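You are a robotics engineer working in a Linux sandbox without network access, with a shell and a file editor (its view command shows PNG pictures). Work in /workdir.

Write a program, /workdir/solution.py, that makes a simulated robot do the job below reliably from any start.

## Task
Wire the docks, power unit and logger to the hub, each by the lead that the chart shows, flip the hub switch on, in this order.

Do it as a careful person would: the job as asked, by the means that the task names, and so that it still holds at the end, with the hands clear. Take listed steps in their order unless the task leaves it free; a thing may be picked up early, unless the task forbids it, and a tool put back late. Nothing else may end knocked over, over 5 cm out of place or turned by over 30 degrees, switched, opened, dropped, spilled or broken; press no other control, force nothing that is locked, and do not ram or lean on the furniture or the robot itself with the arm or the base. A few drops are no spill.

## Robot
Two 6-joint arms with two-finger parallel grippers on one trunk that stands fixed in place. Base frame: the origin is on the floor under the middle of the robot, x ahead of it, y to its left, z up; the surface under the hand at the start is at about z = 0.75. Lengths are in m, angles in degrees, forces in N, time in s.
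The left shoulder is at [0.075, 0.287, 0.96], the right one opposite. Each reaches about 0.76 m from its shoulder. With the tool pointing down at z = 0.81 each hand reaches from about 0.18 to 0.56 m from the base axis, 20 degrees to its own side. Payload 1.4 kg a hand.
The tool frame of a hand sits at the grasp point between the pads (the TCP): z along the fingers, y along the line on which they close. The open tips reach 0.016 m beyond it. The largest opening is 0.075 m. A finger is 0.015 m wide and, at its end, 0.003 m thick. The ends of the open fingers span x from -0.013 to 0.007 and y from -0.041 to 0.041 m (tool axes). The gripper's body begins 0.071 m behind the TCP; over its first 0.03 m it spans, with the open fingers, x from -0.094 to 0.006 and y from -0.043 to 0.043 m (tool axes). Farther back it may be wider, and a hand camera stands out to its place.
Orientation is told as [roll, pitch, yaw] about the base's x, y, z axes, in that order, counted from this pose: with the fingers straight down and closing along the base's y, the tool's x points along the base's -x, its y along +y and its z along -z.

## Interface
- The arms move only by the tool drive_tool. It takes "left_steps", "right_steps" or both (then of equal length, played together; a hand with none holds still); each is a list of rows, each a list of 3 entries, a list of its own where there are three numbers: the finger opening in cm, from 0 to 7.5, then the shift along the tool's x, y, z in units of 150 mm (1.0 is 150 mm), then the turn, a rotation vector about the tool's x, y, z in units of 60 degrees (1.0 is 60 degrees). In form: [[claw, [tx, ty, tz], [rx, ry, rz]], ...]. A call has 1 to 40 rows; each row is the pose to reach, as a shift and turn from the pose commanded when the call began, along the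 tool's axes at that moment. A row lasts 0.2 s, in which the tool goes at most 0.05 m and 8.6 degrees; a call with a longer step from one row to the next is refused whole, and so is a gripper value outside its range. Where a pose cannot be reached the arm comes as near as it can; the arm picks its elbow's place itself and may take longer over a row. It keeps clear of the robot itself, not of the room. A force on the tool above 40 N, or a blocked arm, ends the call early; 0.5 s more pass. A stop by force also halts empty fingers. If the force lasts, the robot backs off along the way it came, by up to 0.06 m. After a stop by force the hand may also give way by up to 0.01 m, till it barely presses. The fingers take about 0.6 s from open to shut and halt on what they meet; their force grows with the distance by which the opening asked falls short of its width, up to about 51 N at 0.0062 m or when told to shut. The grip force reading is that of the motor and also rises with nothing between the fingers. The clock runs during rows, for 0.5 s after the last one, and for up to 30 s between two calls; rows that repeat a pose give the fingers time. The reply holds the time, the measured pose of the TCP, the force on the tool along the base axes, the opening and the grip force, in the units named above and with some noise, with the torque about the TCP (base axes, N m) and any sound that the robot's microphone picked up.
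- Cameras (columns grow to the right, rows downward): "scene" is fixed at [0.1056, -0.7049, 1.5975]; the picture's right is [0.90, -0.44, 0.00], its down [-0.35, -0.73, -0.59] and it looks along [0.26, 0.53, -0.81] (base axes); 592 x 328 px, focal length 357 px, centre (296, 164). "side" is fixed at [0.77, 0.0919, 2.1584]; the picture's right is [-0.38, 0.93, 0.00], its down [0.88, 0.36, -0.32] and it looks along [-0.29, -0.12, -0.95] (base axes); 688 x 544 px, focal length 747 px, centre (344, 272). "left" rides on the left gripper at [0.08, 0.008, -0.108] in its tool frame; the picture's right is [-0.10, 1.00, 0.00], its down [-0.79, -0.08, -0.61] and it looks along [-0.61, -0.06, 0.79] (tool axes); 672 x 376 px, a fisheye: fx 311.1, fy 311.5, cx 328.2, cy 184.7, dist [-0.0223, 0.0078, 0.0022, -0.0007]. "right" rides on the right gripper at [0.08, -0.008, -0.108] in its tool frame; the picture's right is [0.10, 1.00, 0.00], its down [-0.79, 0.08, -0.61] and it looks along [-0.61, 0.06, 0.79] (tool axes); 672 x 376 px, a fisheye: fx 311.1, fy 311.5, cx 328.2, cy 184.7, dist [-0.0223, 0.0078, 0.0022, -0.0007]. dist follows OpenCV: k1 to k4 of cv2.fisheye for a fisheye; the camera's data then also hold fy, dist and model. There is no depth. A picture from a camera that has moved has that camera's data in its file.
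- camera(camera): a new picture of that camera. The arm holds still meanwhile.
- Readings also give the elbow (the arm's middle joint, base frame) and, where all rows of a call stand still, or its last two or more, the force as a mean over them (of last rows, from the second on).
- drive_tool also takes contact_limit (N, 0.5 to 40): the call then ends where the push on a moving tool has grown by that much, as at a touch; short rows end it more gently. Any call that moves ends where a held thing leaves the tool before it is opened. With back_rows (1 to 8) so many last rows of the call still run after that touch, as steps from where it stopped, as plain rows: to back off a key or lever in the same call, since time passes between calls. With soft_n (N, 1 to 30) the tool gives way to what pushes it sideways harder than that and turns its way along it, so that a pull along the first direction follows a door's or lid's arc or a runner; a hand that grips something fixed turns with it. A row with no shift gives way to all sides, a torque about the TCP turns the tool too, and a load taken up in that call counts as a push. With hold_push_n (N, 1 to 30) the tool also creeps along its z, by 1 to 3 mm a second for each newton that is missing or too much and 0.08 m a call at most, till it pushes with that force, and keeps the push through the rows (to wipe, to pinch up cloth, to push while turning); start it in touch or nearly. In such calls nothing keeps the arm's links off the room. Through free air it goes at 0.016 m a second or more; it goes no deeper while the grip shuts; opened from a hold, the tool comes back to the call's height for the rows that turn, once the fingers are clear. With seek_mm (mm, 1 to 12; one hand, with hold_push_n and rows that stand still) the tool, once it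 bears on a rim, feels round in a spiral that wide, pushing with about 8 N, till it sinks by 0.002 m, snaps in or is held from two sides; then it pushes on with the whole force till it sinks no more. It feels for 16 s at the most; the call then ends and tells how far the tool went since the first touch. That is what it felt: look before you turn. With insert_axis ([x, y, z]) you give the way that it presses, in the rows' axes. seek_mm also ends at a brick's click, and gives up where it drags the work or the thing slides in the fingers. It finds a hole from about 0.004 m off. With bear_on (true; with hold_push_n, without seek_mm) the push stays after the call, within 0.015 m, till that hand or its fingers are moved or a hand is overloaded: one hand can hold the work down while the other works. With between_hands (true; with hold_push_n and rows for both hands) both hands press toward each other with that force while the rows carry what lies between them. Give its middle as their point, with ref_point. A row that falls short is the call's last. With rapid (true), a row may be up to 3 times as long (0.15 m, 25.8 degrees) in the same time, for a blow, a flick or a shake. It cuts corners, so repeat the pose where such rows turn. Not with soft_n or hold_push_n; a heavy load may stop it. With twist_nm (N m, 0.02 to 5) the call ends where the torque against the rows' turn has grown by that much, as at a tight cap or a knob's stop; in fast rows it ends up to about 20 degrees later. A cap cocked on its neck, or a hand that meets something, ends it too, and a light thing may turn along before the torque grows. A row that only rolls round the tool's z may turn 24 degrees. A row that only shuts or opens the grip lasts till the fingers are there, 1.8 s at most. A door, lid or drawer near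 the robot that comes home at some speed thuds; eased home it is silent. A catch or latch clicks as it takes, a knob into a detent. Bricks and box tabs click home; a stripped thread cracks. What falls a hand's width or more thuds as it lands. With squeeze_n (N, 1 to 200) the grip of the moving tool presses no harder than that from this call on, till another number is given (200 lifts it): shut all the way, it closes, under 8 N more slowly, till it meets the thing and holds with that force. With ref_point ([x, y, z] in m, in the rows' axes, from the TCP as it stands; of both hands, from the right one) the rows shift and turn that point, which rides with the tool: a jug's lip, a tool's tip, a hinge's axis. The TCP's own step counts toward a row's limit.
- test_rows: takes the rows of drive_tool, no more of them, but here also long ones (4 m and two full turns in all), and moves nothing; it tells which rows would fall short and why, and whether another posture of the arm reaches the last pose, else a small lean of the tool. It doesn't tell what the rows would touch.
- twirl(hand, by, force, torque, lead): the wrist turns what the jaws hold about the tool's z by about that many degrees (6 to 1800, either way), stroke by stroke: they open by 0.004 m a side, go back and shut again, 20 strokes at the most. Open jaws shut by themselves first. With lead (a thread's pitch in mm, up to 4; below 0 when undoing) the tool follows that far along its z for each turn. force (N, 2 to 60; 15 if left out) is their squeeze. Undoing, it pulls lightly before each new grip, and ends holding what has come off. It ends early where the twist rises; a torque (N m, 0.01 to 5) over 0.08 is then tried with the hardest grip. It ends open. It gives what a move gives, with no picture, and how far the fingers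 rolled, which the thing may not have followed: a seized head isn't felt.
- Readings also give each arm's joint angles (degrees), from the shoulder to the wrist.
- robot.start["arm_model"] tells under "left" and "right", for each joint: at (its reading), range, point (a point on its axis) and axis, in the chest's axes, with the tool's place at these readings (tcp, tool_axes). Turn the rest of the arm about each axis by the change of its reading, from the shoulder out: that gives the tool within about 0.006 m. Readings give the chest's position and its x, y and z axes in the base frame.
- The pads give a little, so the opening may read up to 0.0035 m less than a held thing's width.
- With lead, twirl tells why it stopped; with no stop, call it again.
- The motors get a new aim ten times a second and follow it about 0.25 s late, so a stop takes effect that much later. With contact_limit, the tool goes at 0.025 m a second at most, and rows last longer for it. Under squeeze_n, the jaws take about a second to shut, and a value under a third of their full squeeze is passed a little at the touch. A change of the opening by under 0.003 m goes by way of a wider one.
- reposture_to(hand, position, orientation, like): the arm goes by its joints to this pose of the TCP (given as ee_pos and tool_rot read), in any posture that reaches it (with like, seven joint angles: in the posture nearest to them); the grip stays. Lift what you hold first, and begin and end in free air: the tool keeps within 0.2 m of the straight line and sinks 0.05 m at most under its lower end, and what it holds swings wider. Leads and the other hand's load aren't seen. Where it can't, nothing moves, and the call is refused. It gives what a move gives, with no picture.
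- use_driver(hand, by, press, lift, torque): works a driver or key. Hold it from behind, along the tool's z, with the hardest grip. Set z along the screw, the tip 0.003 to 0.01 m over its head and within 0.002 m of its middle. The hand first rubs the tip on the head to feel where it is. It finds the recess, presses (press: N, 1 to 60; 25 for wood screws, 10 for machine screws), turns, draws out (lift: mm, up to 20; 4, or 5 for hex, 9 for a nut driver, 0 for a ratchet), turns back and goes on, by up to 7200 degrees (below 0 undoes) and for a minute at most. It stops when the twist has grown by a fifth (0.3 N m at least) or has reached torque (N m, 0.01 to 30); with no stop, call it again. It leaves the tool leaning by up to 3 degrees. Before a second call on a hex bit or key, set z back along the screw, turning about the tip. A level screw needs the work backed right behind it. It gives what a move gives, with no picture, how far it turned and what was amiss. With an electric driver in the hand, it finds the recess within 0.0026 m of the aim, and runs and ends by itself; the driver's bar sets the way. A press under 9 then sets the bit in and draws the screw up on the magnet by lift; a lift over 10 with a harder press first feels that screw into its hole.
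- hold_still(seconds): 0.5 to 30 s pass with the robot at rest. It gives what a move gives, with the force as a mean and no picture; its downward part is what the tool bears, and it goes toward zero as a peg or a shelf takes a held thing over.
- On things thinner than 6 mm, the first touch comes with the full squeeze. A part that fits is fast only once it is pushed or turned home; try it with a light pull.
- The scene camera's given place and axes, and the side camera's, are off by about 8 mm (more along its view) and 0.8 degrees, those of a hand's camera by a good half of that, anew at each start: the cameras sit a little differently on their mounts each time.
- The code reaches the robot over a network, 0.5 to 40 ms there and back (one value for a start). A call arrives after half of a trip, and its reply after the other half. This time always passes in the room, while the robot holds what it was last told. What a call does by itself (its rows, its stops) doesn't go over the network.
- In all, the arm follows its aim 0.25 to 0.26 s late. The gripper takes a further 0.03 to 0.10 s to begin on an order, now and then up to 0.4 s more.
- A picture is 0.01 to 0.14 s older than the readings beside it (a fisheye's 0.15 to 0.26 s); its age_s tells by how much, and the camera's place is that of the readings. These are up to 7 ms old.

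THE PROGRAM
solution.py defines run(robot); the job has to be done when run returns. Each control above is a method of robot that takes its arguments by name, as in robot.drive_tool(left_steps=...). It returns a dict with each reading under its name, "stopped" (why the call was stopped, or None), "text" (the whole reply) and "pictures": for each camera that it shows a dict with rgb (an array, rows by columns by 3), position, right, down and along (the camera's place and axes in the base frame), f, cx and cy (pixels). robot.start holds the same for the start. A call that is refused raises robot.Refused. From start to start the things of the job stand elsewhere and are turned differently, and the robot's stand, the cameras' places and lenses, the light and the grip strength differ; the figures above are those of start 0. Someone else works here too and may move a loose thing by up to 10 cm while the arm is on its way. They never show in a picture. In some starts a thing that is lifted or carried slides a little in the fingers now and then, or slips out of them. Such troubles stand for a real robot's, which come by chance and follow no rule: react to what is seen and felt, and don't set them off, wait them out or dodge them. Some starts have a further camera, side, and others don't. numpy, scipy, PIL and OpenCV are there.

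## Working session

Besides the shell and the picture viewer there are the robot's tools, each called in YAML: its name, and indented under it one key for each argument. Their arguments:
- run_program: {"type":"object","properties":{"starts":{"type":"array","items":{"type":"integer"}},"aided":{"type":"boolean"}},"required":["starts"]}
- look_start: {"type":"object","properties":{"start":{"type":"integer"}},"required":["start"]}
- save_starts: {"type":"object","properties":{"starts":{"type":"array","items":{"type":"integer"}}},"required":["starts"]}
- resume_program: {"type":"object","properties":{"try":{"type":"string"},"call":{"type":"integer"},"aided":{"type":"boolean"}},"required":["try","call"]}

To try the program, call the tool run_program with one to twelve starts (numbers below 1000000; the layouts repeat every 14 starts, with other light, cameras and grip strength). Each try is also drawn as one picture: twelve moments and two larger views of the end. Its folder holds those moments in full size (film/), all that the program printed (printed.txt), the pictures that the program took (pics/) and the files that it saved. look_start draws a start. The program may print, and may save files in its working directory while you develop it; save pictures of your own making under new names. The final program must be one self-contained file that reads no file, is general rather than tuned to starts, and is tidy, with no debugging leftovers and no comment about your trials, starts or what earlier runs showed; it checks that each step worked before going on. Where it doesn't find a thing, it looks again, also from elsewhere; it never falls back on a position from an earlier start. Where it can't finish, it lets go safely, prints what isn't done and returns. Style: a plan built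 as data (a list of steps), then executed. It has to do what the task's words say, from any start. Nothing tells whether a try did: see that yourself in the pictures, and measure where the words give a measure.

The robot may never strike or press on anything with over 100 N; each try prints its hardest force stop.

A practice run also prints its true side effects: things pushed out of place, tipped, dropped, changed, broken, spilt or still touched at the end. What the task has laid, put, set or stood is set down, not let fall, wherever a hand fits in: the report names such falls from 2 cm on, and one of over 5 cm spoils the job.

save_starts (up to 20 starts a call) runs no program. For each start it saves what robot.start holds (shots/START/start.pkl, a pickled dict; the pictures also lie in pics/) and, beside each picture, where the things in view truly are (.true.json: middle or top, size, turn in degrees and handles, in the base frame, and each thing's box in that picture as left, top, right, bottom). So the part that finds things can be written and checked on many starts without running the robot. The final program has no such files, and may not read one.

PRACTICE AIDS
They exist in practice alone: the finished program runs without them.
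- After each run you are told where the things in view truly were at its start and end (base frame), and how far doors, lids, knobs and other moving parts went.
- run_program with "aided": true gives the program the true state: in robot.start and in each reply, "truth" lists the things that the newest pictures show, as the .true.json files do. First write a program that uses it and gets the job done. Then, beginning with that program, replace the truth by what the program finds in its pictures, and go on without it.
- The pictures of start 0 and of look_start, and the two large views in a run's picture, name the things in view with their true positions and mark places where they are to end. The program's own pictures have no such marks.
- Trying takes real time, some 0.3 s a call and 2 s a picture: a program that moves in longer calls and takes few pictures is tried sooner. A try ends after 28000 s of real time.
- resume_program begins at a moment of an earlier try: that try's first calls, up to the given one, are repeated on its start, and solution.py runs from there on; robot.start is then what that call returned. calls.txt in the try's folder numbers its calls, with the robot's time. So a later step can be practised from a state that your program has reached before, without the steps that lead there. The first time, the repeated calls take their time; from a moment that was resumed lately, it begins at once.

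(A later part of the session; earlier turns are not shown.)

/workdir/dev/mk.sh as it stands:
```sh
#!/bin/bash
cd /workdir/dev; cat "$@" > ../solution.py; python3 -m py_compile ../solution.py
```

View /workdir/view/a.png

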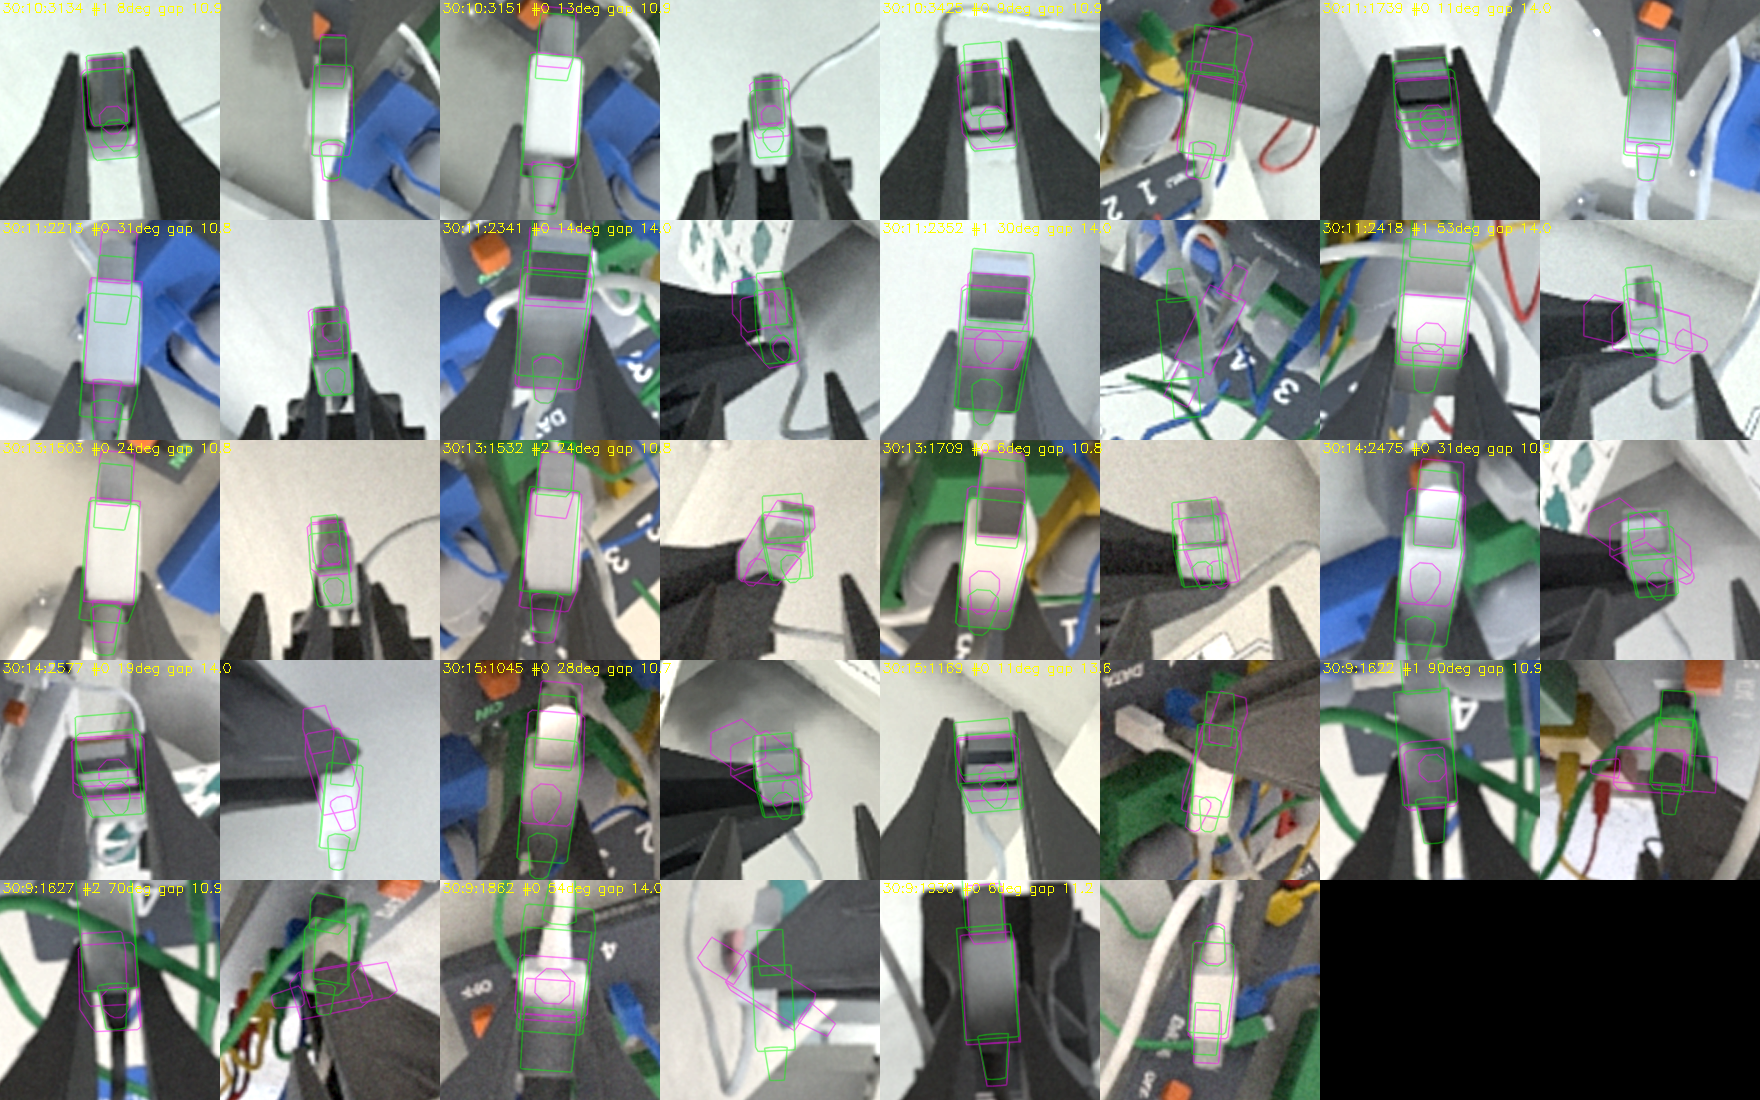

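```bash
cd /workdir; ls; wc -l src/*.py; cat src/mk.sh; cat src/a_geom.py src/b_picture.py
```

```text
__pycache__
bak
dev
old
pics
runs
shots
solution.py
src
start0
view
   208 src/a_geom.py
   118 src/b_picture.py
   130 src/c_bench.py
   210 src/d_plug.py
    98 src/dbg.py
   465 src/e_arm.py
   322 src/f_plan.py
   609 src/g_job.py
  2160 total
#!/bin/bash
# mk.sh 'args of develop'
cd /workdir/src; (cat [a-z]_*.py dbg.py; echo "def run(robot):"; echo "    ${2:-pass}"; echo "    develop(robot,$1)") > ../solution.py; python3 -m py_compile ../solution.py
import re
from contextlib import suppress
from functools import lru_cache

import cv2
import numpy as np
from scipy.ndimage import maximum_filter, uniform_filter
from scipy.spatial import ConvexHull
from scipy.spatial.transform import Rotation

X, Y, Z = np.eye(3)
HANDS = ("left", "right")
SIDE = {"left": 1, "right": -1}
OTHER = {"left": "right", "right": "left"}
RANDOM = np.random.default_rng(0)


class Trouble(Exception):
    """A step did not work."""


class Lost(Trouble):
    """A plug was not found."""


class Obstructed(Trouble):
    """The robot would be in its own way, so the move was not made."""


# ---------------------------------------------------------------- geometry

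def norm(v):
    return np.sqrt(np.einsum("...i,...i", v, v))


def dot(a, b):
    return np.einsum("...i,...i", a, b)


def unit(v):
    v = np.asarray(v, float)
    return v / np.maximum(norm(v), 1e-12)[..., None]


def spin(vector):
    """The rotation matrix of one rotation vector, or of many."""
    vector = np.asarray(vector, float)
    if vector.ndim == 1:
        return cv2.Rodrigues(vector)[0]
    return Rotation.from_rotvec(vector.reshape(-1, 3)).as_matrix().reshape(vector.shape + (3,))


def about(axis, degrees):
    return spin(np.radians(degrees)[..., None] * axis)


def rotvec(matrix):
    return Rotation.from_matrix(matrix).as_rotvec()


def shortest_turn(a, b):
    """The rotations that take the unit vectors a to b."""
    return Rotation.from_quat(np.concatenate([np.cross(a, b), 1 + 1e-9 + dot(a, b)[..., None]], -1))


def wrapped(degrees, whole=360):
    return (degrees + whole / 2) % whole - whole / 2


def degrees_between(a, b):
    return np.degrees(np.arccos(np.clip(dot(unit(a), unit(b)), -1, 1)))


class Pose:
    """A rigid placement, or a list of them: origin p, and the axes as the columns of R."""

    def __init__(self, p=(0, 0, 0), R=np.eye(3)):
        p, R = np.asarray(p, float), np.asarray(R, float)
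        shape = np.broadcast_shapes(p.shape[:-1], R.shape[:-2])
        self.p, self.R = np.broadcast_to(p, shape + (3,)), np.broadcast_to(R, shape + (3, 3))
        self.x, self.y, self.z = (self.R[..., k] for k in range(3))

    @staticmethod
    def from_axes(p, x, z):
        z = unit(z)
        x = unit(x - dot(x, z)[..., None] * z)
        return Pose(p, np.stack([x, np.cross(z, x), z], -1))

    @staticmethod
    def join(poses):
        return Pose(np.concatenate([a.p.reshape(-1, 3) for a in poses]),
                    np.concatenate([a.R.reshape(-1, 3, 3) for a in poses]))

    def __getitem__(self, index):
        return Pose(self.p[index], self.R[index])

    def __len__(self):
        return len(self.p)

    def __matmul__(self, other):
        if isinstance(other, Pose):
            return Pose(self.p + (self.R @ other.p[..., None])[..., 0], self.R @ other.R)
        other = np.asarray(other, float)
        return other @ self.R.swapaxes(-1, -2) + (self.p if other.ndim == 1 else self.p[..., None, :])

    def rotation(self):
        return Rotation.from_matrix(np.array(self.R))

    def inv(self):
        back = self.R.swapaxes(-1, -2)
        return Pose(-(back @ self.p[..., None])[..., 0], back)

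    def shifted(self, offset):
        return Pose(self.p + offset, self.R)

    def backed(self, distance):
        return self.shifted(-np.asarray(distance)[..., None] * self.z)

    def turned(self, turn, point):
        """Turned about one of its own points; the turn is in the outer axes."""
        return Pose(self @ point - turn @ self.R @ point, turn @ self.R)

    def angle_to(self, other):
        return np.degrees(np.arccos(np.clip(((self.R * other.R).sum((-1, -2)) - 1) / 2, -1, 1)))

    def nudged(self, twist):
        return Pose(self.p + twist[..., :3], spin(twist[..., 3:]) @ self.R)

    def minus(self, other):
        return np.concatenate([self.p - other.p, rotvec(self.R @ other.R.swapaxes(-1, -2))], -1)


def anneal(score, doubt, rounds=12, count=300, first=None):
    """The vector near zero, by the covariance doubt, with the best score; and that score.

    score takes many vectors, and how far the search has come, from 0 to 1.
    """
    prior, spread = np.linalg.inv(doubt), doubt
    middle = top = np.zeros(len(doubt))
    for k in range(rounds):
        tries = RANDOM.multivariate_normal(middle, spread, count if k else first or count, check_valid="ignore")
        tries[:2] = middle, top
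        scores = score(tries, k / (rounds - 1)) - 0.5 * dot(tries @ prior, tries)
        best = tries[np.argsort(-scores)[:count // 7]]
        top = best[0]
        best = best[np.sort(np.argsort(dot((best - top) @ prior, best - top))[:count // 10])]
        weights = np.linspace(1, 0.1, len(best))
        middle = weights @ best / weights.sum()
        spread = 0.2 * spread * (k > 0 or not first) + (weights * (best - top).T) @ (best - top) / weights.sum()
    return top, float(scores.max())


DOWN = np.diag([-1.0, 1.0, -1.0])


def tool_axes(yaw, lean):
    """Fingers down, then leaned to point toward the heading yaw."""
    return about(Z, yaw) @ about(Y, -lean) @ DOWN


def box_corners(low, high):
    return np.array([[x, y, z] for x in (low[0], high[0]) for y in (low[1], high[1])
                     for z in (low[2], high[2])], float)


class Solid:
    """A convex body: its faces as planes, and points along its edges."""

    def __init__(self, corners, spacing=0.02):
        hull = ConvexHull(corners)
        self.planes = np.unique(hull.equations.round(6), axis=0)
        ends = {tuple(sorted(face[[k, k - 1]])) for face in hull.simplices for k in range(3)}
        runs = [np.linspace(a, b, int(norm(a - b) / spacing) + 2) for a, b in hull.points[list(ends)]]
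        self.points = np.unique(np.concatenate(runs).round(5), axis=0)

    def distance(self, points):
        planes = self.planes.astype(points.dtype)
        return (planes[:, :3] @ points.reshape(-1, 3).T + planes[:, 3:]).max(0).reshape(points.shape[:-1])

    def hit(self, origin, rays, margin=0.0):
        """How far each ray runs before it enters the body."""
        slope = rays @ self.planes[:, :3].T.astype(rays.dtype) + 1e-9
        reach = (margin - self.planes[:, :3] @ origin - self.planes[:, 3]).astype(rays.dtype) / slope
        enter, leave = np.where(slope < 0, reach, -9).max(-1), np.where(slope > 0, reach, 9).min(-1)
        return np.where((leave > enter) & (enter > 0), enter, 9)


@lru_cache(None)
def box_solid(*box):
    return Solid(box_corners(box[:3], box[3:]))


def box_distance(points, boxes):
    """From each point to the nearest of these upright boxes, each given by two corners."""
    flat = points.reshape(-1, 3).T.astype(np.float32, order="C")
    nearest = np.full(flat.shape[1], 9, np.float32)
    for box in boxes.astype(np.float32)[..., None]:
        out = np.maximum(box[:3] - flat, flat - box[3:])
        np.minimum(nearest, np.sqrt((np.maximum(out, 0) ** 2).sum(0)) + np.minimum(out.max(0), 0), out=nearest)
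    return nearest.reshape(points.shape[:-1])


def ball_distance(points, middles, radii):
    """From each point to the nearest of these balls."""
    squares = dot(points, points)[..., None] - 2 * points @ middles.swapaxes(-1, -2) + dot(middles, middles)[..., None, :]
    return (np.sqrt(np.maximum(squares, 0)) - radii).min(-1)


# ---------------------------------------------------------------- pictures

PAINT = {"table": (125, 125, 118), "red": (150, 30, 30), "yellow": (180, 140, 25), "green": (25, 100, 45),
         "blue": (30, 60, 150), "white": (170, 170, 165), "black": (44, 46, 54), "orange": (190, 85, 25)}


def hues(log_rgb):
    """Red against green, yellow against blue, and lightness."""
    r, g, b = np.moveaxis(log_rgb, -1, 0)
    return np.stack([r - g, (r + g) / 2 - b, 0.2 * (r + g + b)], -1).astype(np.float32)


TINT = {name: hues(np.log(np.array(rgb) + 12.0) - np.log(np.array(PAINT["table"]) + 12.0))
        for name, rgb in PAINT.items()}


class Picture:
    """A picture with its lens; pose is the camera's place in the frame worked in."""

    def __init__(self, data):
        self.rgb = np.asarray(data["rgb"])
        axes = np.column_stack([data["right"], data["down"], data["along"]])
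        self.given = self.pose = Pose(data["position"], Rotation.from_matrix(axes).as_matrix())
        self.focal = np.array([data["f"], data.get("fy", data["f"])], float)
        self.centre = np.array([data["cx"], data["cy"]], float)
        self.dist = data.get("dist")
        self.log = cv2.GaussianBlur(np.log(self.rgb.astype(np.float32) + 12), (0, 0), 0.7)
        height, width = self.rgb.shape[:2]
        grid = np.stack(np.meshgrid(np.arange(0, width, 2), np.arange(0, height, 2)), -1)
        self.rays = (self.ray(grid) @ self.pose.R).astype(np.float32)
        inside = ((grid > 2) & (grid < [width - 4, height - 4])).all(-1) & (self.rays[..., 2] > 0.53)
        self.depth = np.where(inside, 9, 0).astype(np.float32)
        self.behind = {colour: ~inside for colour in PAINT}
        self.likeness = lru_cache(None)(self.colour_likeness)
        self.tool = None

    def bend(self, angle):
        a2, k = angle * angle, self.dist
        return 1 + a2 * (k[0] + a2 * (k[1] + a2 * (k[2] + a2 * k[3])))

    def project(self, points, pose=None):
        pose = self.pose if pose is None else pose
        d = (np.asarray(points) - pose.p) @ pose.R
        if self.dist is None:
            return self.centre + self.focal * d[..., :2] / np.maximum(d[..., 2:], 1e-3)
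        radius = np.maximum(norm(d[..., :2]), 1e-9)
        angle = np.arctan2(radius, d[..., 2])
        scale = angle * self.bend(np.minimum(angle, 1.4)) / radius
        return self.centre + self.focal * d[..., :2] * scale[..., None]

    def ray(self, pixels):
        m = (np.asarray(pixels, float) - self.centre) / self.focal
        if self.dist is None:
            return unit(np.concatenate([m, np.ones_like(m[..., :1])], -1)) @ self.pose.R.T
        bent = angle = np.maximum(norm(m), 1e-9)[..., None]
        for _ in range(4):
            angle = bent / self.bend(angle)
        return np.concatenate([m / bent * np.sin(angle), np.cos(angle)], -1) @ self.pose.R.T

    def sample(self, pixels, image=None):
        image = self.log if image is None else image
        flat = pixels.reshape(-1, 2).astype(np.float32)
        grid = np.pad(flat, ((0, 256 - len(flat) % 256), (0, 0))).reshape(-1, 256, 2)
        out = cv2.remap(image, grid, None, cv2.INTER_LINEAR, borderMode=cv2.BORDER_REPLICATE)
        return out.reshape((-1,) + image.shape[2:])[:len(flat)].reshape(pixels.shape[:-1] + image.shape[2:])

    def sees(self, pixels, distance=5.0):
        """Whether the view through these pixels is free for that distance."""
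        column, row = np.moveaxis(np.rint(pixels / 2).astype(int), -1, 0)
        return self.depth[row.clip(0, len(self.depth) - 1), column.clip(0, self.depth.shape[1] - 1)] > distance

    def cover(self, solid, place, colours, margin=0.0):
        """Notes that a solid of these colours stands in the view."""
        camera = place.inv() @ self.pose
        pixels = self.project(solid.points, camera)
        low = np.clip(pixels.min(0) / 2 - 12, 0, 9999).astype(int)
        high = np.clip(pixels.max(0) / 2 + 12, 0, 9999).astype(int)
        window = np.s_[low[1]:high[1], low[0]:high[0]]
        depth = solid.hit(camera.p, self.rays[window] @ camera.R.T.astype(np.float32), margin)
        self.depth[window] = np.minimum(self.depth[window], depth)
        for colour in colours:
            self.behind[colour][window] |= depth < 9

    def colour_likeness(self, colour):
        """For each pixel, from 0 to 1: how much it looks like a lead of this colour."""
        tones = hues(self.log)
        rays = self.rays @ self.pose.R.T
        spot = self.pose.p + rays * self.pose.p[2] / np.maximum(-rays[..., 2:], 1e-3)
        free = self.depth > 5
        table = free & (np.abs(spot[..., 0]) < 0.25) & (np.abs(spot[..., 1]) < 0.5)
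        level = np.median(tones[::2, ::2][table if table.sum() > 500 else self.depth > 0], 0)
        plain = np.where(free, tones[::2, ::2, 2], level[2])[::2, ::2]
        plain = cv2.medianBlur(np.clip(128 + 150 * (plain - level[2]), 0, 255).astype(np.uint8), 23)
        light = tones[..., 2] - level[2] - (cv2.resize(plain, tones.shape[1::-1]) - 128.0) / 150
        chroma = tones[..., :2] - level[:2]
        if colour == "black":
            like = -light / 0.3 - 0.4 - 3 * np.maximum(norm(chroma) - 0.25, 0)
        elif colour == "white":
            like = light / 0.12 - 0.1 - 5 * np.maximum(norm(chroma) - 0.15, 0)
        else:
            tint = TINT[colour][:2] / norm(TINT[colour][:2]) ** 2
            like = 2 * chroma @ tint - 2.5 * np.abs(chroma @ [tint[1], -tint[0]]) - 0.15
        return np.clip(like, 0, 1).astype(np.float32)

    def edge_offsets(self, pixels, normals, reach):
        """How far along its normal each run of pixels lies from an edge, and how clear that is."""
        steps = np.arange(-reach - 1, reach + 1.1, 0.5)
        profile = self.sample(pixels[:, None] + steps[:, None, None] * normals[:, None, None]).mean(2)
        slope, steps = norm(profile[:, 2:] - profile[:, :-2]), steps[1:-1]
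        peaks = np.zeros_like(slope)
        peaks[:, 1:-1] = slope[:, 1:-1] * (slope[:, 1:-1] >= np.maximum(slope[:, 2:], slope[:, :-2]))
        best = (np.minimum(peaks, 0.3) * np.exp(-(steps / reach) ** 2)).argmax(1).clip(1, len(steps) - 2)
        rows = np.arange(len(best))
        before, top, after = (slope[rows, best + k] for k in (-1, 0, 1))
        between = np.clip(0.5 * (before - after) / np.minimum(before - 2 * top + after, -1e-6), -1, 1)
        return steps[best] + 0.5 * between, peaks[rows, best]
```

```bash
cd /workdir; cat src/c_bench.py
```

```text
# ---------------------------------------------------------------- the devices
# The bench frame lies on the table under the middle of the hub's row of sockets, with x
# toward the docks. The devices are screwed down in one set; where it stands is found by sight.

WORK_AREA = np.array([0.46, -0.07, 0.75])  # in the base frame: the search for the bench begins here
BEVEL = 0.0015
DOCK_Y = {"red": 0.15, "yellow": 0.05, "green": -0.05, "blue": -0.15}
UNIT_Y = {"power unit": 0.2755, "logger": -0.2755}
PORT_Y = {"POWER": 0.085, "1": 0.051, "2": 0.017, "3": -0.017, "4": -0.051, "DATA": -0.085}
HUB_TOP, DEVICE_TOP = 0.0267, 0.0255
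HOUSINGS = np.array([[-0.0375, -0.1297, 0, 0.0239, 0.1297, HUB_TOP]]
                    + [[0.0554, y - 0.037, 0, 0.0935, y + 0.037, DEVICE_TOP] for y in DOCK_Y.values()]
                    + [[-0.0033, y - 0.038, 0, 0.1054, y + 0.038, DEVICE_TOP] for y in UNIT_Y.values()])
MICE = np.array([[0.097, y - 0.037, 0, 0.212, y + 0.037, 0.045] for y in DOCK_Y.values()])
DEVICES = np.vstack([HOUSINGS, MICE])
SOCKETS = {**{name: np.array([0, y, HUB_TOP]) for name, y in PORT_Y.items()},
           **{name + " dock": np.array([0.0755, y, DEVICE_TOP]) for name, y in DOCK_Y.items()},
           **{name: np.array([0.0225, y, DEVICE_TOP]) for name, y in UNIT_Y.items()}}
HOUSING_PAINT = ["black", *DOCK_Y, "white", "white"]
KNOB = np.array([-0.02, -0.122, 0, 0.012, -0.108, 0.041])
KNOB_TOP, KNOB_TRAVEL = np.array([-0.004, -0.115, 0.041]), 0.019  # half way between OFF and ON, which is toward the docks
CHART = np.array([0.21, -0.22, 0, 0.4, 0.22, 0.3])
SHADE = np.array([-0.042, -0.135, 0, 0.06, 0.135, 0.001]), np.array([0.03, -0.19, 0, 0.21, 0.19, 0.001])
MAINS_CORDS = np.array([[0.105, y - 0.016, 0, 0.16, y + 0.016, 0.015] for y in UNIT_Y.values()])
FIXTURES = np.vstack([DEVICES, KNOB, CHART, *SHADE, MAINS_CORDS])
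FIXTURE_PAINT = ([[paint] for paint in HOUSING_PAINT] + [[paint, "white", "black"] for paint in DOCK_Y]
                 + [["red", "yellow"], list(PAINT)] + [["black"]] * 4)


def housing_edges():
    """Short pieces of the housings' edges: middle, half length, both faces' normals, weight."""
    pieces = []

    def add(start, end, first, second, weight):
        start, end = (np.array(p) - BEVEL * (first + second) for p in (start, end))
        trim = 0.004 * unit(end - start)
        start, end = start + trim, end - trim
        count = max(1, round(norm(end - start) / 0.018))
        for k in range(count):
            step = (end - start) / count
            pieces.append([*(start + step * (k + 0.5)), *step / 2, *first, *second, weight])

    for (x0, y0, _, x1, y1, top), paint in zip(HOUSINGS, HOUSING_PAINT):
        add((x0, y0, 0), (x0, y1, 0), -Z, -X, 0.3)
        for x, ahead in ((x0, -X), (x1, X)):
            add((x, y0, top), (x, y1, top), Z, ahead, 1)
        for y, aside in ((y0, -Y), (y1, Y)):
            add((x0, y, top), (x1, y, top), Z, aside, 1)
            add((x0, y, 0), (x0, y, top), aside, -X, 1)
            if paint not in DOCK_Y:
                add((x1, y, 0), (x1, y, top), aside, X, 1)
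    return np.array(pieces)


EDGES = housing_edges()


def hidden(points, eye, boxes):
    """Which points these boxes hide from the eye."""
    ray = (eye - points)[:, None] + 1e-9
    a, b = (boxes[:, :3] + 0.002 - points[:, None]) / ray, (boxes[:, 3:] - 0.002 - points[:, None]) / ray
    enter, leave = np.minimum(a, b).max(-1), np.maximum(a, b).min(-1)
    return ((leave > enter) & (leave > 0)).any(1)


def visible_edges(picture):
    middle, half, first, second = np.split(EDGES[:, :12], 4, 1)
    view = unit(picture.pose.p - middle)
    facing = np.column_stack([(view * first).sum(1), (view * second).sum(1)])
    crease = facing.min(1) > 0
    out = unit(np.cross(half, view))
    out *= np.sign((out * (first + second)).sum(1))[:, None]
    out[crease] = unit(first + second)[crease]
    points = middle + BEVEL * out
    runs = picture.project(points[:, None] + half[:, None] * np.linspace(-0.8, 0.8, 7)[:, None])
    along = runs[:, -1] - runs[:, 0]
    keep = ((facing.max(1) > 0) & (np.abs(facing).min(1) > 0.12) & ~hidden(points, picture.pose.p, DEVICES)
            & (norm(along) > 3) & picture.sees(runs, norm(points - picture.pose.p)[:, None]).all(1))
    weight = EDGES[:, 12] * np.where(crease, 0.6, 1)
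    return points[keep], runs[keep], unit(along[keep] @ [[0, 1], [-1, 0]]), weight[keep]


def fit_camera(picture, guess, doubt, reaches):
    """Moves the camera until the housings' edges fall on the picture's.

    guess and doubt are its pose and covariance beforehand. Returns how many pieces agree, what
    share of those in view they are, and the information matrix of what was seen.
    """
    prior = np.linalg.inv(doubt)
    for reach in reaches:
        points, runs, normals, weight = visible_edges(picture)
        if len(points) < 8:
            return 0, 0.0, np.zeros((6, 6))
        offsets, strength = picture.edge_offsets(runs, normals, reach)
        found = runs[:, 3] + normals * offsets[:, None]
        weight = weight * np.minimum(strength / 0.12, 1) * (strength > 0.04)

        def misfit(pose):
            return ((picture.project(points, pose) - found) * normals).sum(1)

        for scale in np.array([0.6, 0.6, 0.3, 0.3]) * reach:
            miss = misfit(picture.pose)
            moved = picture.pose.nudged(1e-5 * np.eye(6)).inv() @ points
            slope = (dot(picture.project(moved, Pose()) - found, normals) - miss).T / 1e-5
            w = weight / (scale * (1 + (miss / scale) ** 2)) ** 2
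            information = slope.T @ (slope * w[:, None])
            pull = slope.T @ (w * miss) + prior @ picture.pose.minus(guess)
            picture.pose = picture.pose.nudged(-np.linalg.solve(information + prior, pull))
    agree = int(((np.abs(misfit(picture.pose)) < 0.8) & (weight > 0)).sum())
    return agree, agree / len(points), information


def match_bench(picture, doubt):
    """Moves the camera until the housings' tops fall on their colours; returns how well they do."""
    shares = np.array([[a, b, 1] for a in (0.1, 0.5, 0.9) for b in np.linspace(0.05, 0.95, 6)])
    points = (HOUSINGS[:, None, :3] + shares * (HOUSINGS[:, None, 3:] - HOUSINGS[:, None, :3])).reshape(-1, 3)
    tints = np.repeat([TINT[paint] for paint in HOUSING_PAINT], len(shares), 0)
    tones = hues(picture.log)
    tones -= np.median(tones[::2, ::2][picture.depth > 5], 0)

    def score(twists, _):
        pixels = picture.project(picture.pose.nudged(twists).inv() @ points, Pose())
        match = np.minimum(dot(picture.sample(pixels, tones), tints) / dot(tints, tints), 0.8) - 0.3
        return 3 * (match * picture.sees(pixels)).sum(-1)

    twist, best = anneal(score, doubt, 14, first=20000)
    picture.pose = picture.pose.nudged(twist)
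    return best
```

```bash
cd /workdir; cat src/d_plug.py
```

```text
# ---------------------------------------------------------------- the plugs
# A plug's frame lies in the face of its body from which the metal end stands out. z points
# to the tip, x along the wide side.

BODY = 0.025
MIDDLE = np.array([0, 0, -BODY / 2])
CORD_END = np.array([0, 0, -0.035])
CORD = 0.29
END_FOR_END = Pose(2 * MIDDLE, about(Y, 180))


def prism_edges(width, thickness, bevel, z0, z1, taper=1.0):
    """The edges of a bevelled bar: both ends, and the normals of the faces on the left and right."""
    x, y = width / 2, thickness / 2
    ring = np.array([[x, y - bevel, 0], [x - bevel, y, 0], [bevel - x, y, 0], [-x, y - bevel, 0]])
    ring, after = np.vstack([ring, -ring]), np.roll(np.arange(8), -1)
    low, high = taper * ring + z0 * Z, ring + z1 * Z
    faces, caps = unit(np.cross(low[after] - low, high - low)), np.tile(Z, (8, 1))
    return np.concatenate([np.stack(edges, 1) for edges in ((low[after], high[after], faces, faces[after]),
                                                            (high, high[after], caps, faces),
                                                            (low, low[after], faces, -caps))])


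class Plug:
    """A kind of plug: width, thickness and bevel of its body and its metal end, and that end's length."""

    def __init__(self, name, body, metal, length):
        self.name, self.size, self.tip, self.round = name, np.array(body[:2]), length * Z, body[0] == body[1]
        parts = [prism_edges(*body, -BODY, 0), prism_edges(0.007, 0.007, 0.002, CORD_END[2], -BODY, 0.65),
                 prism_edges(*metal, 0, length)]
        self.edges, self.part = np.concatenate(parts), np.repeat([0, 1, 2], 24)
        self.corners, self.ends = np.unique(self.edges[:, :2].reshape(-1, 3).round(6), axis=0, return_inverse=True)
        self.crease = (np.abs(self.edges[:, 2:, 1]).max(1) > 0.9) & (self.part == 0) & (not self.round)
        self.body = np.array([[*-self.size / 2, -BODY], [*self.size / 2, 0]])
        self.metal = np.array([[x * metal[0], 0, z * length] for x in (-0.3, 0, 0.3) for z in (0.2, 0.4, 0.6, 0.85)])


USB_A = Plug("USB-A", (0.0158, 0.0086, 0.0007), (0.012, 0.0045, 0.0003), 0.0095)
USB_C = Plug("USB-C", (0.0127, 0.008, 0.0006), (0.0085, 0.0028, 0.0008), 0.007)
USB_B = Plug("USB-B", (0.0147, 0.012, 0.0008), (0.012, 0.008, 0.0003), 0.012)
BARREL = Plug("barrel", (0.0107, 0.0107, 0.0031), (0.0053, 0.0053, 0.0015), 0.010)


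class View:
    """A picture made ready to judge poses of a plug near a place, in the frame that origin is the pose of.

    In a hand's shade a white plug looks like the table. There only what is unlike the tone at the place counts.
    """

    def __init__(self, picture, colour, place, origin=Pose(), slack=0.0007, in_hand=False):
        self.picture, self.camera = picture, origin.inv() @ picture.pose
        self.distance = norm(place - self.camera.p)
        scale = picture.focal[0] / self.distance
        self.slack = slack * scale
        behind, covered = (cv2.resize(mask.astype(np.uint8), picture.log.shape[1::-1], interpolation=cv2.INTER_NEAREST) > 0
                           for mask in (picture.behind[colour], picture.depth < self.distance + 0.01))
        if in_hand and colour == "white":
            pixels = picture.project(place + RANDOM.normal(0, 0.003, (200, 3)), self.camera)
            free, tones = picture.sees(pixels, self.distance + 0.01), hues(picture.log)
            tones -= np.median(picture.sample(pixels[free] if free.sum() > 10 else pixels, tones), 0)
            like = -0.5 * np.clip(np.maximum(np.abs(tones[..., 2]) / 0.2 - 0.8, norm(tones[..., :2]) / 0.2 - 0.7), 0, 1)
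        else:
            like = picture.likeness(colour) - 0.5
            block = np.ones((int(0.012 * scale) * 2 + 3,) * 2, np.uint8)
            behind |= cv2.morphologyEx((like > -0.2).astype(np.uint8), cv2.MORPH_OPEN, block) > 0
        known = ~np.where(like > 0, behind, covered)
        self.like = like * known
        self.weight, self.vivid = 0.1 if colour == "white" else 0.2, colour in DOCK_Y
        amounts = np.dstack([self.like, known, np.ones_like(like)])
        self.sums = (np.cumsum(amounts, 1) - amounts / 2).astype(np.float32)
        self.layers = np.dstack([picture.log, ~covered]).astype(np.float32)

    def evidence(self, plug, poses, shifts=0.0, blur=1.0):
        """For each pose: colour in the outline, its area in view, colour on the metal, sharp edges and all edges in view."""
        seen = self.camera.inv() @ poses
        eye = seen.inv().p
        corners, metal = ((self.picture.project(seen @ points, Pose()) + shifts).astype(np.float32)
                          for points in (plug.corners, plug.metal))
        left, right = (eye @ plug.edges[:, k].T > dot(plug.edges[:, 0], plug.edges[:, k]) for k in (2, 3))
        pose, edge = np.nonzero(((left != right) | left & plug.crease) & (seen.p[:, 2:] > 0.08))
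        start = corners[pose, plug.ends[2 * edge]]
        run, outline = corners[pose, plug.ends[2 * edge + 1]] - start, right[pose, edge] * 1.0 - left[pose, edge]
        pixels = start[:, None] + run[:, None] * np.linspace(0.1, 0.9, 5, dtype=np.float32)[:, None]

        def total(amount):
            return np.bincount(pose, amount, len(poses))

        middles = np.where([True, False], corners.mean(1)[pose, None], pixels)
        across = self.picture.sample(pixels, self.sums) - self.picture.sample(middles, self.sums)
        inside, plastic = outline * run[:, 1] * across.mean(1).T, plug.part[edge] < 2
        crossings = (plug.body[:, None, None] - plug.metal) / (eye[:, None] - plug.metal + 1e-9)
        enter, leave = crossings.min(0).max(-1), crossings.max(0).min(-1)
        before, behind, like = (leave > enter) & (enter < 0), (leave > enter) & (enter > 0), self.picture.sample(metal, self.like)
        stray = (before * like + self.vivid * ~behind * np.maximum(like, 0)).mean(1) * total(inside[2] * ~plastic)
        aside = (blur * unit(run)[:, None, ::-1] * [1, -1]).astype(np.float32)
        one, two = (self.picture.sample(pixels + s * aside, self.layers) for s in (1, -1))
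        free = one[..., 3] * two[..., 3]
        contrast = norm(np.einsum("nkc,nk->nc", (one - two)[..., :3], free)) / (free.sum(1) + 0.1)
        shown = np.where(outline != 0, 1, 0.4) * np.where(plastic, 1, 1 - behind.mean(1)[pose])
        length = shown * norm(run) * free.mean(1)
        return (total(inside[0] * plastic), total(inside[1] * plastic), stray,
                total(length * contrast / (contrast + 0.2 * blur)), total(length))

    def score(self, plug, poses, shifts=0.0, blur=1.0):
        colour, _, stray, sharp, length = self.evidence(plug, poses, shifts, blur)
        return self.weight * (colour - stray) + 0.6 * (sharp - 0.3 * length)

    def agreement(self, plug, pose):
        """How well the colour fills the outline, from -1 to 1, and how sharp the edges are, from 0 to 1."""
        shifts = 0.5 * np.stack(np.meshgrid(range(-4, 5), range(-4, 5)), -1).reshape(-1, 1, 2)
        poses = pose.shifted(np.zeros((len(shifts), 3)))
        best = self.score(plug, poses, shifts).argmax()
        colour, area, _, sharp, length = (amount[best] for amount in self.evidence(plug, poses, shifts))
        return 2 * colour / max(area, 30), sharp / max(length, 30)


def fit_plug(plug, views, guess, spread, extra=lambda poses: 0, rounds=14, count=250):
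    """The plug's pose near the guess, and its score.

    spread is the doubt of the body's middle along the plug's axes, and about them in degrees.
    """
    def poses(v):
        turn = spin(v[..., 3:6])
        return guess @ Pose(v[..., :3] + MIDDLE - turn @ MIDDLE, turn)

    def score(v, progress):
        tried = poses(v)
        return extra(tried) + sum(view.score(plug, tried, v[:, None, 6 + 2 * k:8 + 2 * k], max(1, 2.5 - 2.5 * progress))
                                  for k, view in enumerate(views))

    turns = np.radians(spread[3:]) * [1, 1, 0.01 if plug.round else 1]
    spread = np.concatenate([spread[:3], turns, np.repeat([view.slack for view in views], 2)])
    best, points = anneal(score, np.diag(spread ** 2), rounds, count, 3 * count)
    return poses(best), points


def resting(plug):
    """A score for lying on the table, most likely flat."""
    def score(poses):
        low = (poses @ plug.corners)[..., 2].min(-1)
        rolled = np.minimum(np.abs(poses.x[:, 2]), np.abs(poses.y[:, 2]) + 0.08) * (not plug.round)
        tipped = np.hypot(poses.z[:, 2], rolled)
        return 8 * np.exp(-(tipped / 0.1) ** 2 - (low / 0.002) ** 2) - (np.minimum(low, 0) / 0.001) ** 2 - 2 * np.tanh(low / 0.01)
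    return score


def fit_resting(plug, views, starts):
    """The pose and score of a loose plug near one of these starts, whichever way it is rolled."""
    def best_of(poses):
        return max((fit_plug(plug, views, pose, [0.002, 0.002, 0.002, 8, 8, 20], resting(plug), 12, 150) for pose in poses),
                   key=lambda fit: fit[1])

    first = best_of([*starts, starts[-1] @ END_FOR_END])
    if plug.round:
        return first
    return max(first, best_of(first[0] @ Pose(R=about(Z, roll)) for roll in (50, 90, 130)), key=lambda fit: fit[1])


def search_plugs(plug, colour, pictures, allowed, most):
    """Plugs of this colour in pictures from above, the likeliest first, each as score and pose."""
    yaws, heights = np.meshgrid(np.arange(0, 360, 20), [plug.size[1] / 2, 0.016, 0.032, 0.05, 0.075, 0.105])
    turns = about(Z, yaws.ravel()) @ about(X, np.where(heights.ravel() > 0.01, 112, 90))
    views = [View(picture, colour, picture.pose.p * [1, 1, 0.1], slack=0.0012) for picture in pictures]
    seeds = []
    for view, picture in zip(views, pictures):
        blobs = uniform_filter(np.maximum(view.like, 0), 7) - uniform_filter(picture.likeness(colour), 25) / 2
        rows, columns = np.nonzero((blobs == maximum_filter(blobs, 15)) & (blobs > 0.03))
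        rays = picture.ray(np.column_stack([columns, rows])[np.argsort(-blobs[rows, columns])])
        spots = picture.pose.p + rays[:, None] * ((picture.pose.p[2] - heights.ravel()) / np.maximum(-rays[:, 2:], 0.01))[..., None]
        for spot in spots[allowed(spots).any(1)][:12]:
            poses = Pose(spot - turns @ MIDDLE, turns)[allowed(spot)]
            scores = resting(plug)(poses) + sum(view.score(plug, poses, blur=2) for view in views)
            seeds.append((scores.max(), poses[scores.argmax()]))
    found = []
    for _, seed in sorted(seeds, key=lambda s: -s[0]):
        if len(found) < most and all(norm(seed @ MIDDLE - pose @ MIDDLE) > 0.015 for _, pose in found):
            fits = [fit_plug(plug, views, start, [0.003, 0.004, 0.003, 12, 12, 20], resting(plug), 9, 150)[::-1]
                    for start in (seed, seed @ END_FOR_END)]
            found.append(max(fits, key=lambda fit: fit[0]))
    return sorted(found, key=lambda fit: -fit[0])


def slack_lead(start, out, end, into):
    """Points along a lead that leaves its two ends in these directions."""
    t, reach = np.linspace(0, 1, 30)[:, None], np.linspace(0.02, 0.25, 24)[:, None, None]
    curves = ((1 - t) ** 3 * start + 3 * t * (1 - t) ** 2 * (start + reach * out)
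              + 3 * t * t * (1 - t) * (end + reach * into) + t ** 3 * end)
    curves[..., 2] = np.maximum(curves[..., 2], 0.002)
    return curves[np.abs(norm(np.diff(curves, axis=1)).sum(1) - CORD).argmin()]


def trace_lead(curve, colour, pictures):
    """Bends the curve onto the lead in these pictures."""
    t = np.linspace(0, np.pi, len(curve))[:, None]
    bumps, maps = np.sin(t * [1, 2, 3]) * np.sin(t) ** 0.7, []
    for picture in pictures:
        view = View(picture, colour, curve.mean(0))
        away = cv2.distanceTransform((view.like < 0.01).astype(np.uint8), cv2.DIST_L2, 3)
        maps.append(np.where(view.like == 0, np.minimum(away, 4), away))

    def score(v, progress):
        curves = curve + bumps @ v.reshape(-1, 3, 3)
        seen = sum(np.exp(-picture.sample(picture.project(curves), away) / (12 - 8 * progress)).sum(-1)
                   for picture, away in zip(pictures, maps))
        stretch = norm(np.diff(curves, axis=1)).sum(1) - CORD
        return seen - (stretch / 0.015) ** 2 + 200 * np.minimum(curves[..., 2], 0).sum(-1)

    bends = anneal(score, np.diag(np.repeat([0.035, 0.02, 0.012], 3) ** 2), 14, 300, 2000)[0]
    return curve + bumps @ bends.reshape(3, 3)
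```

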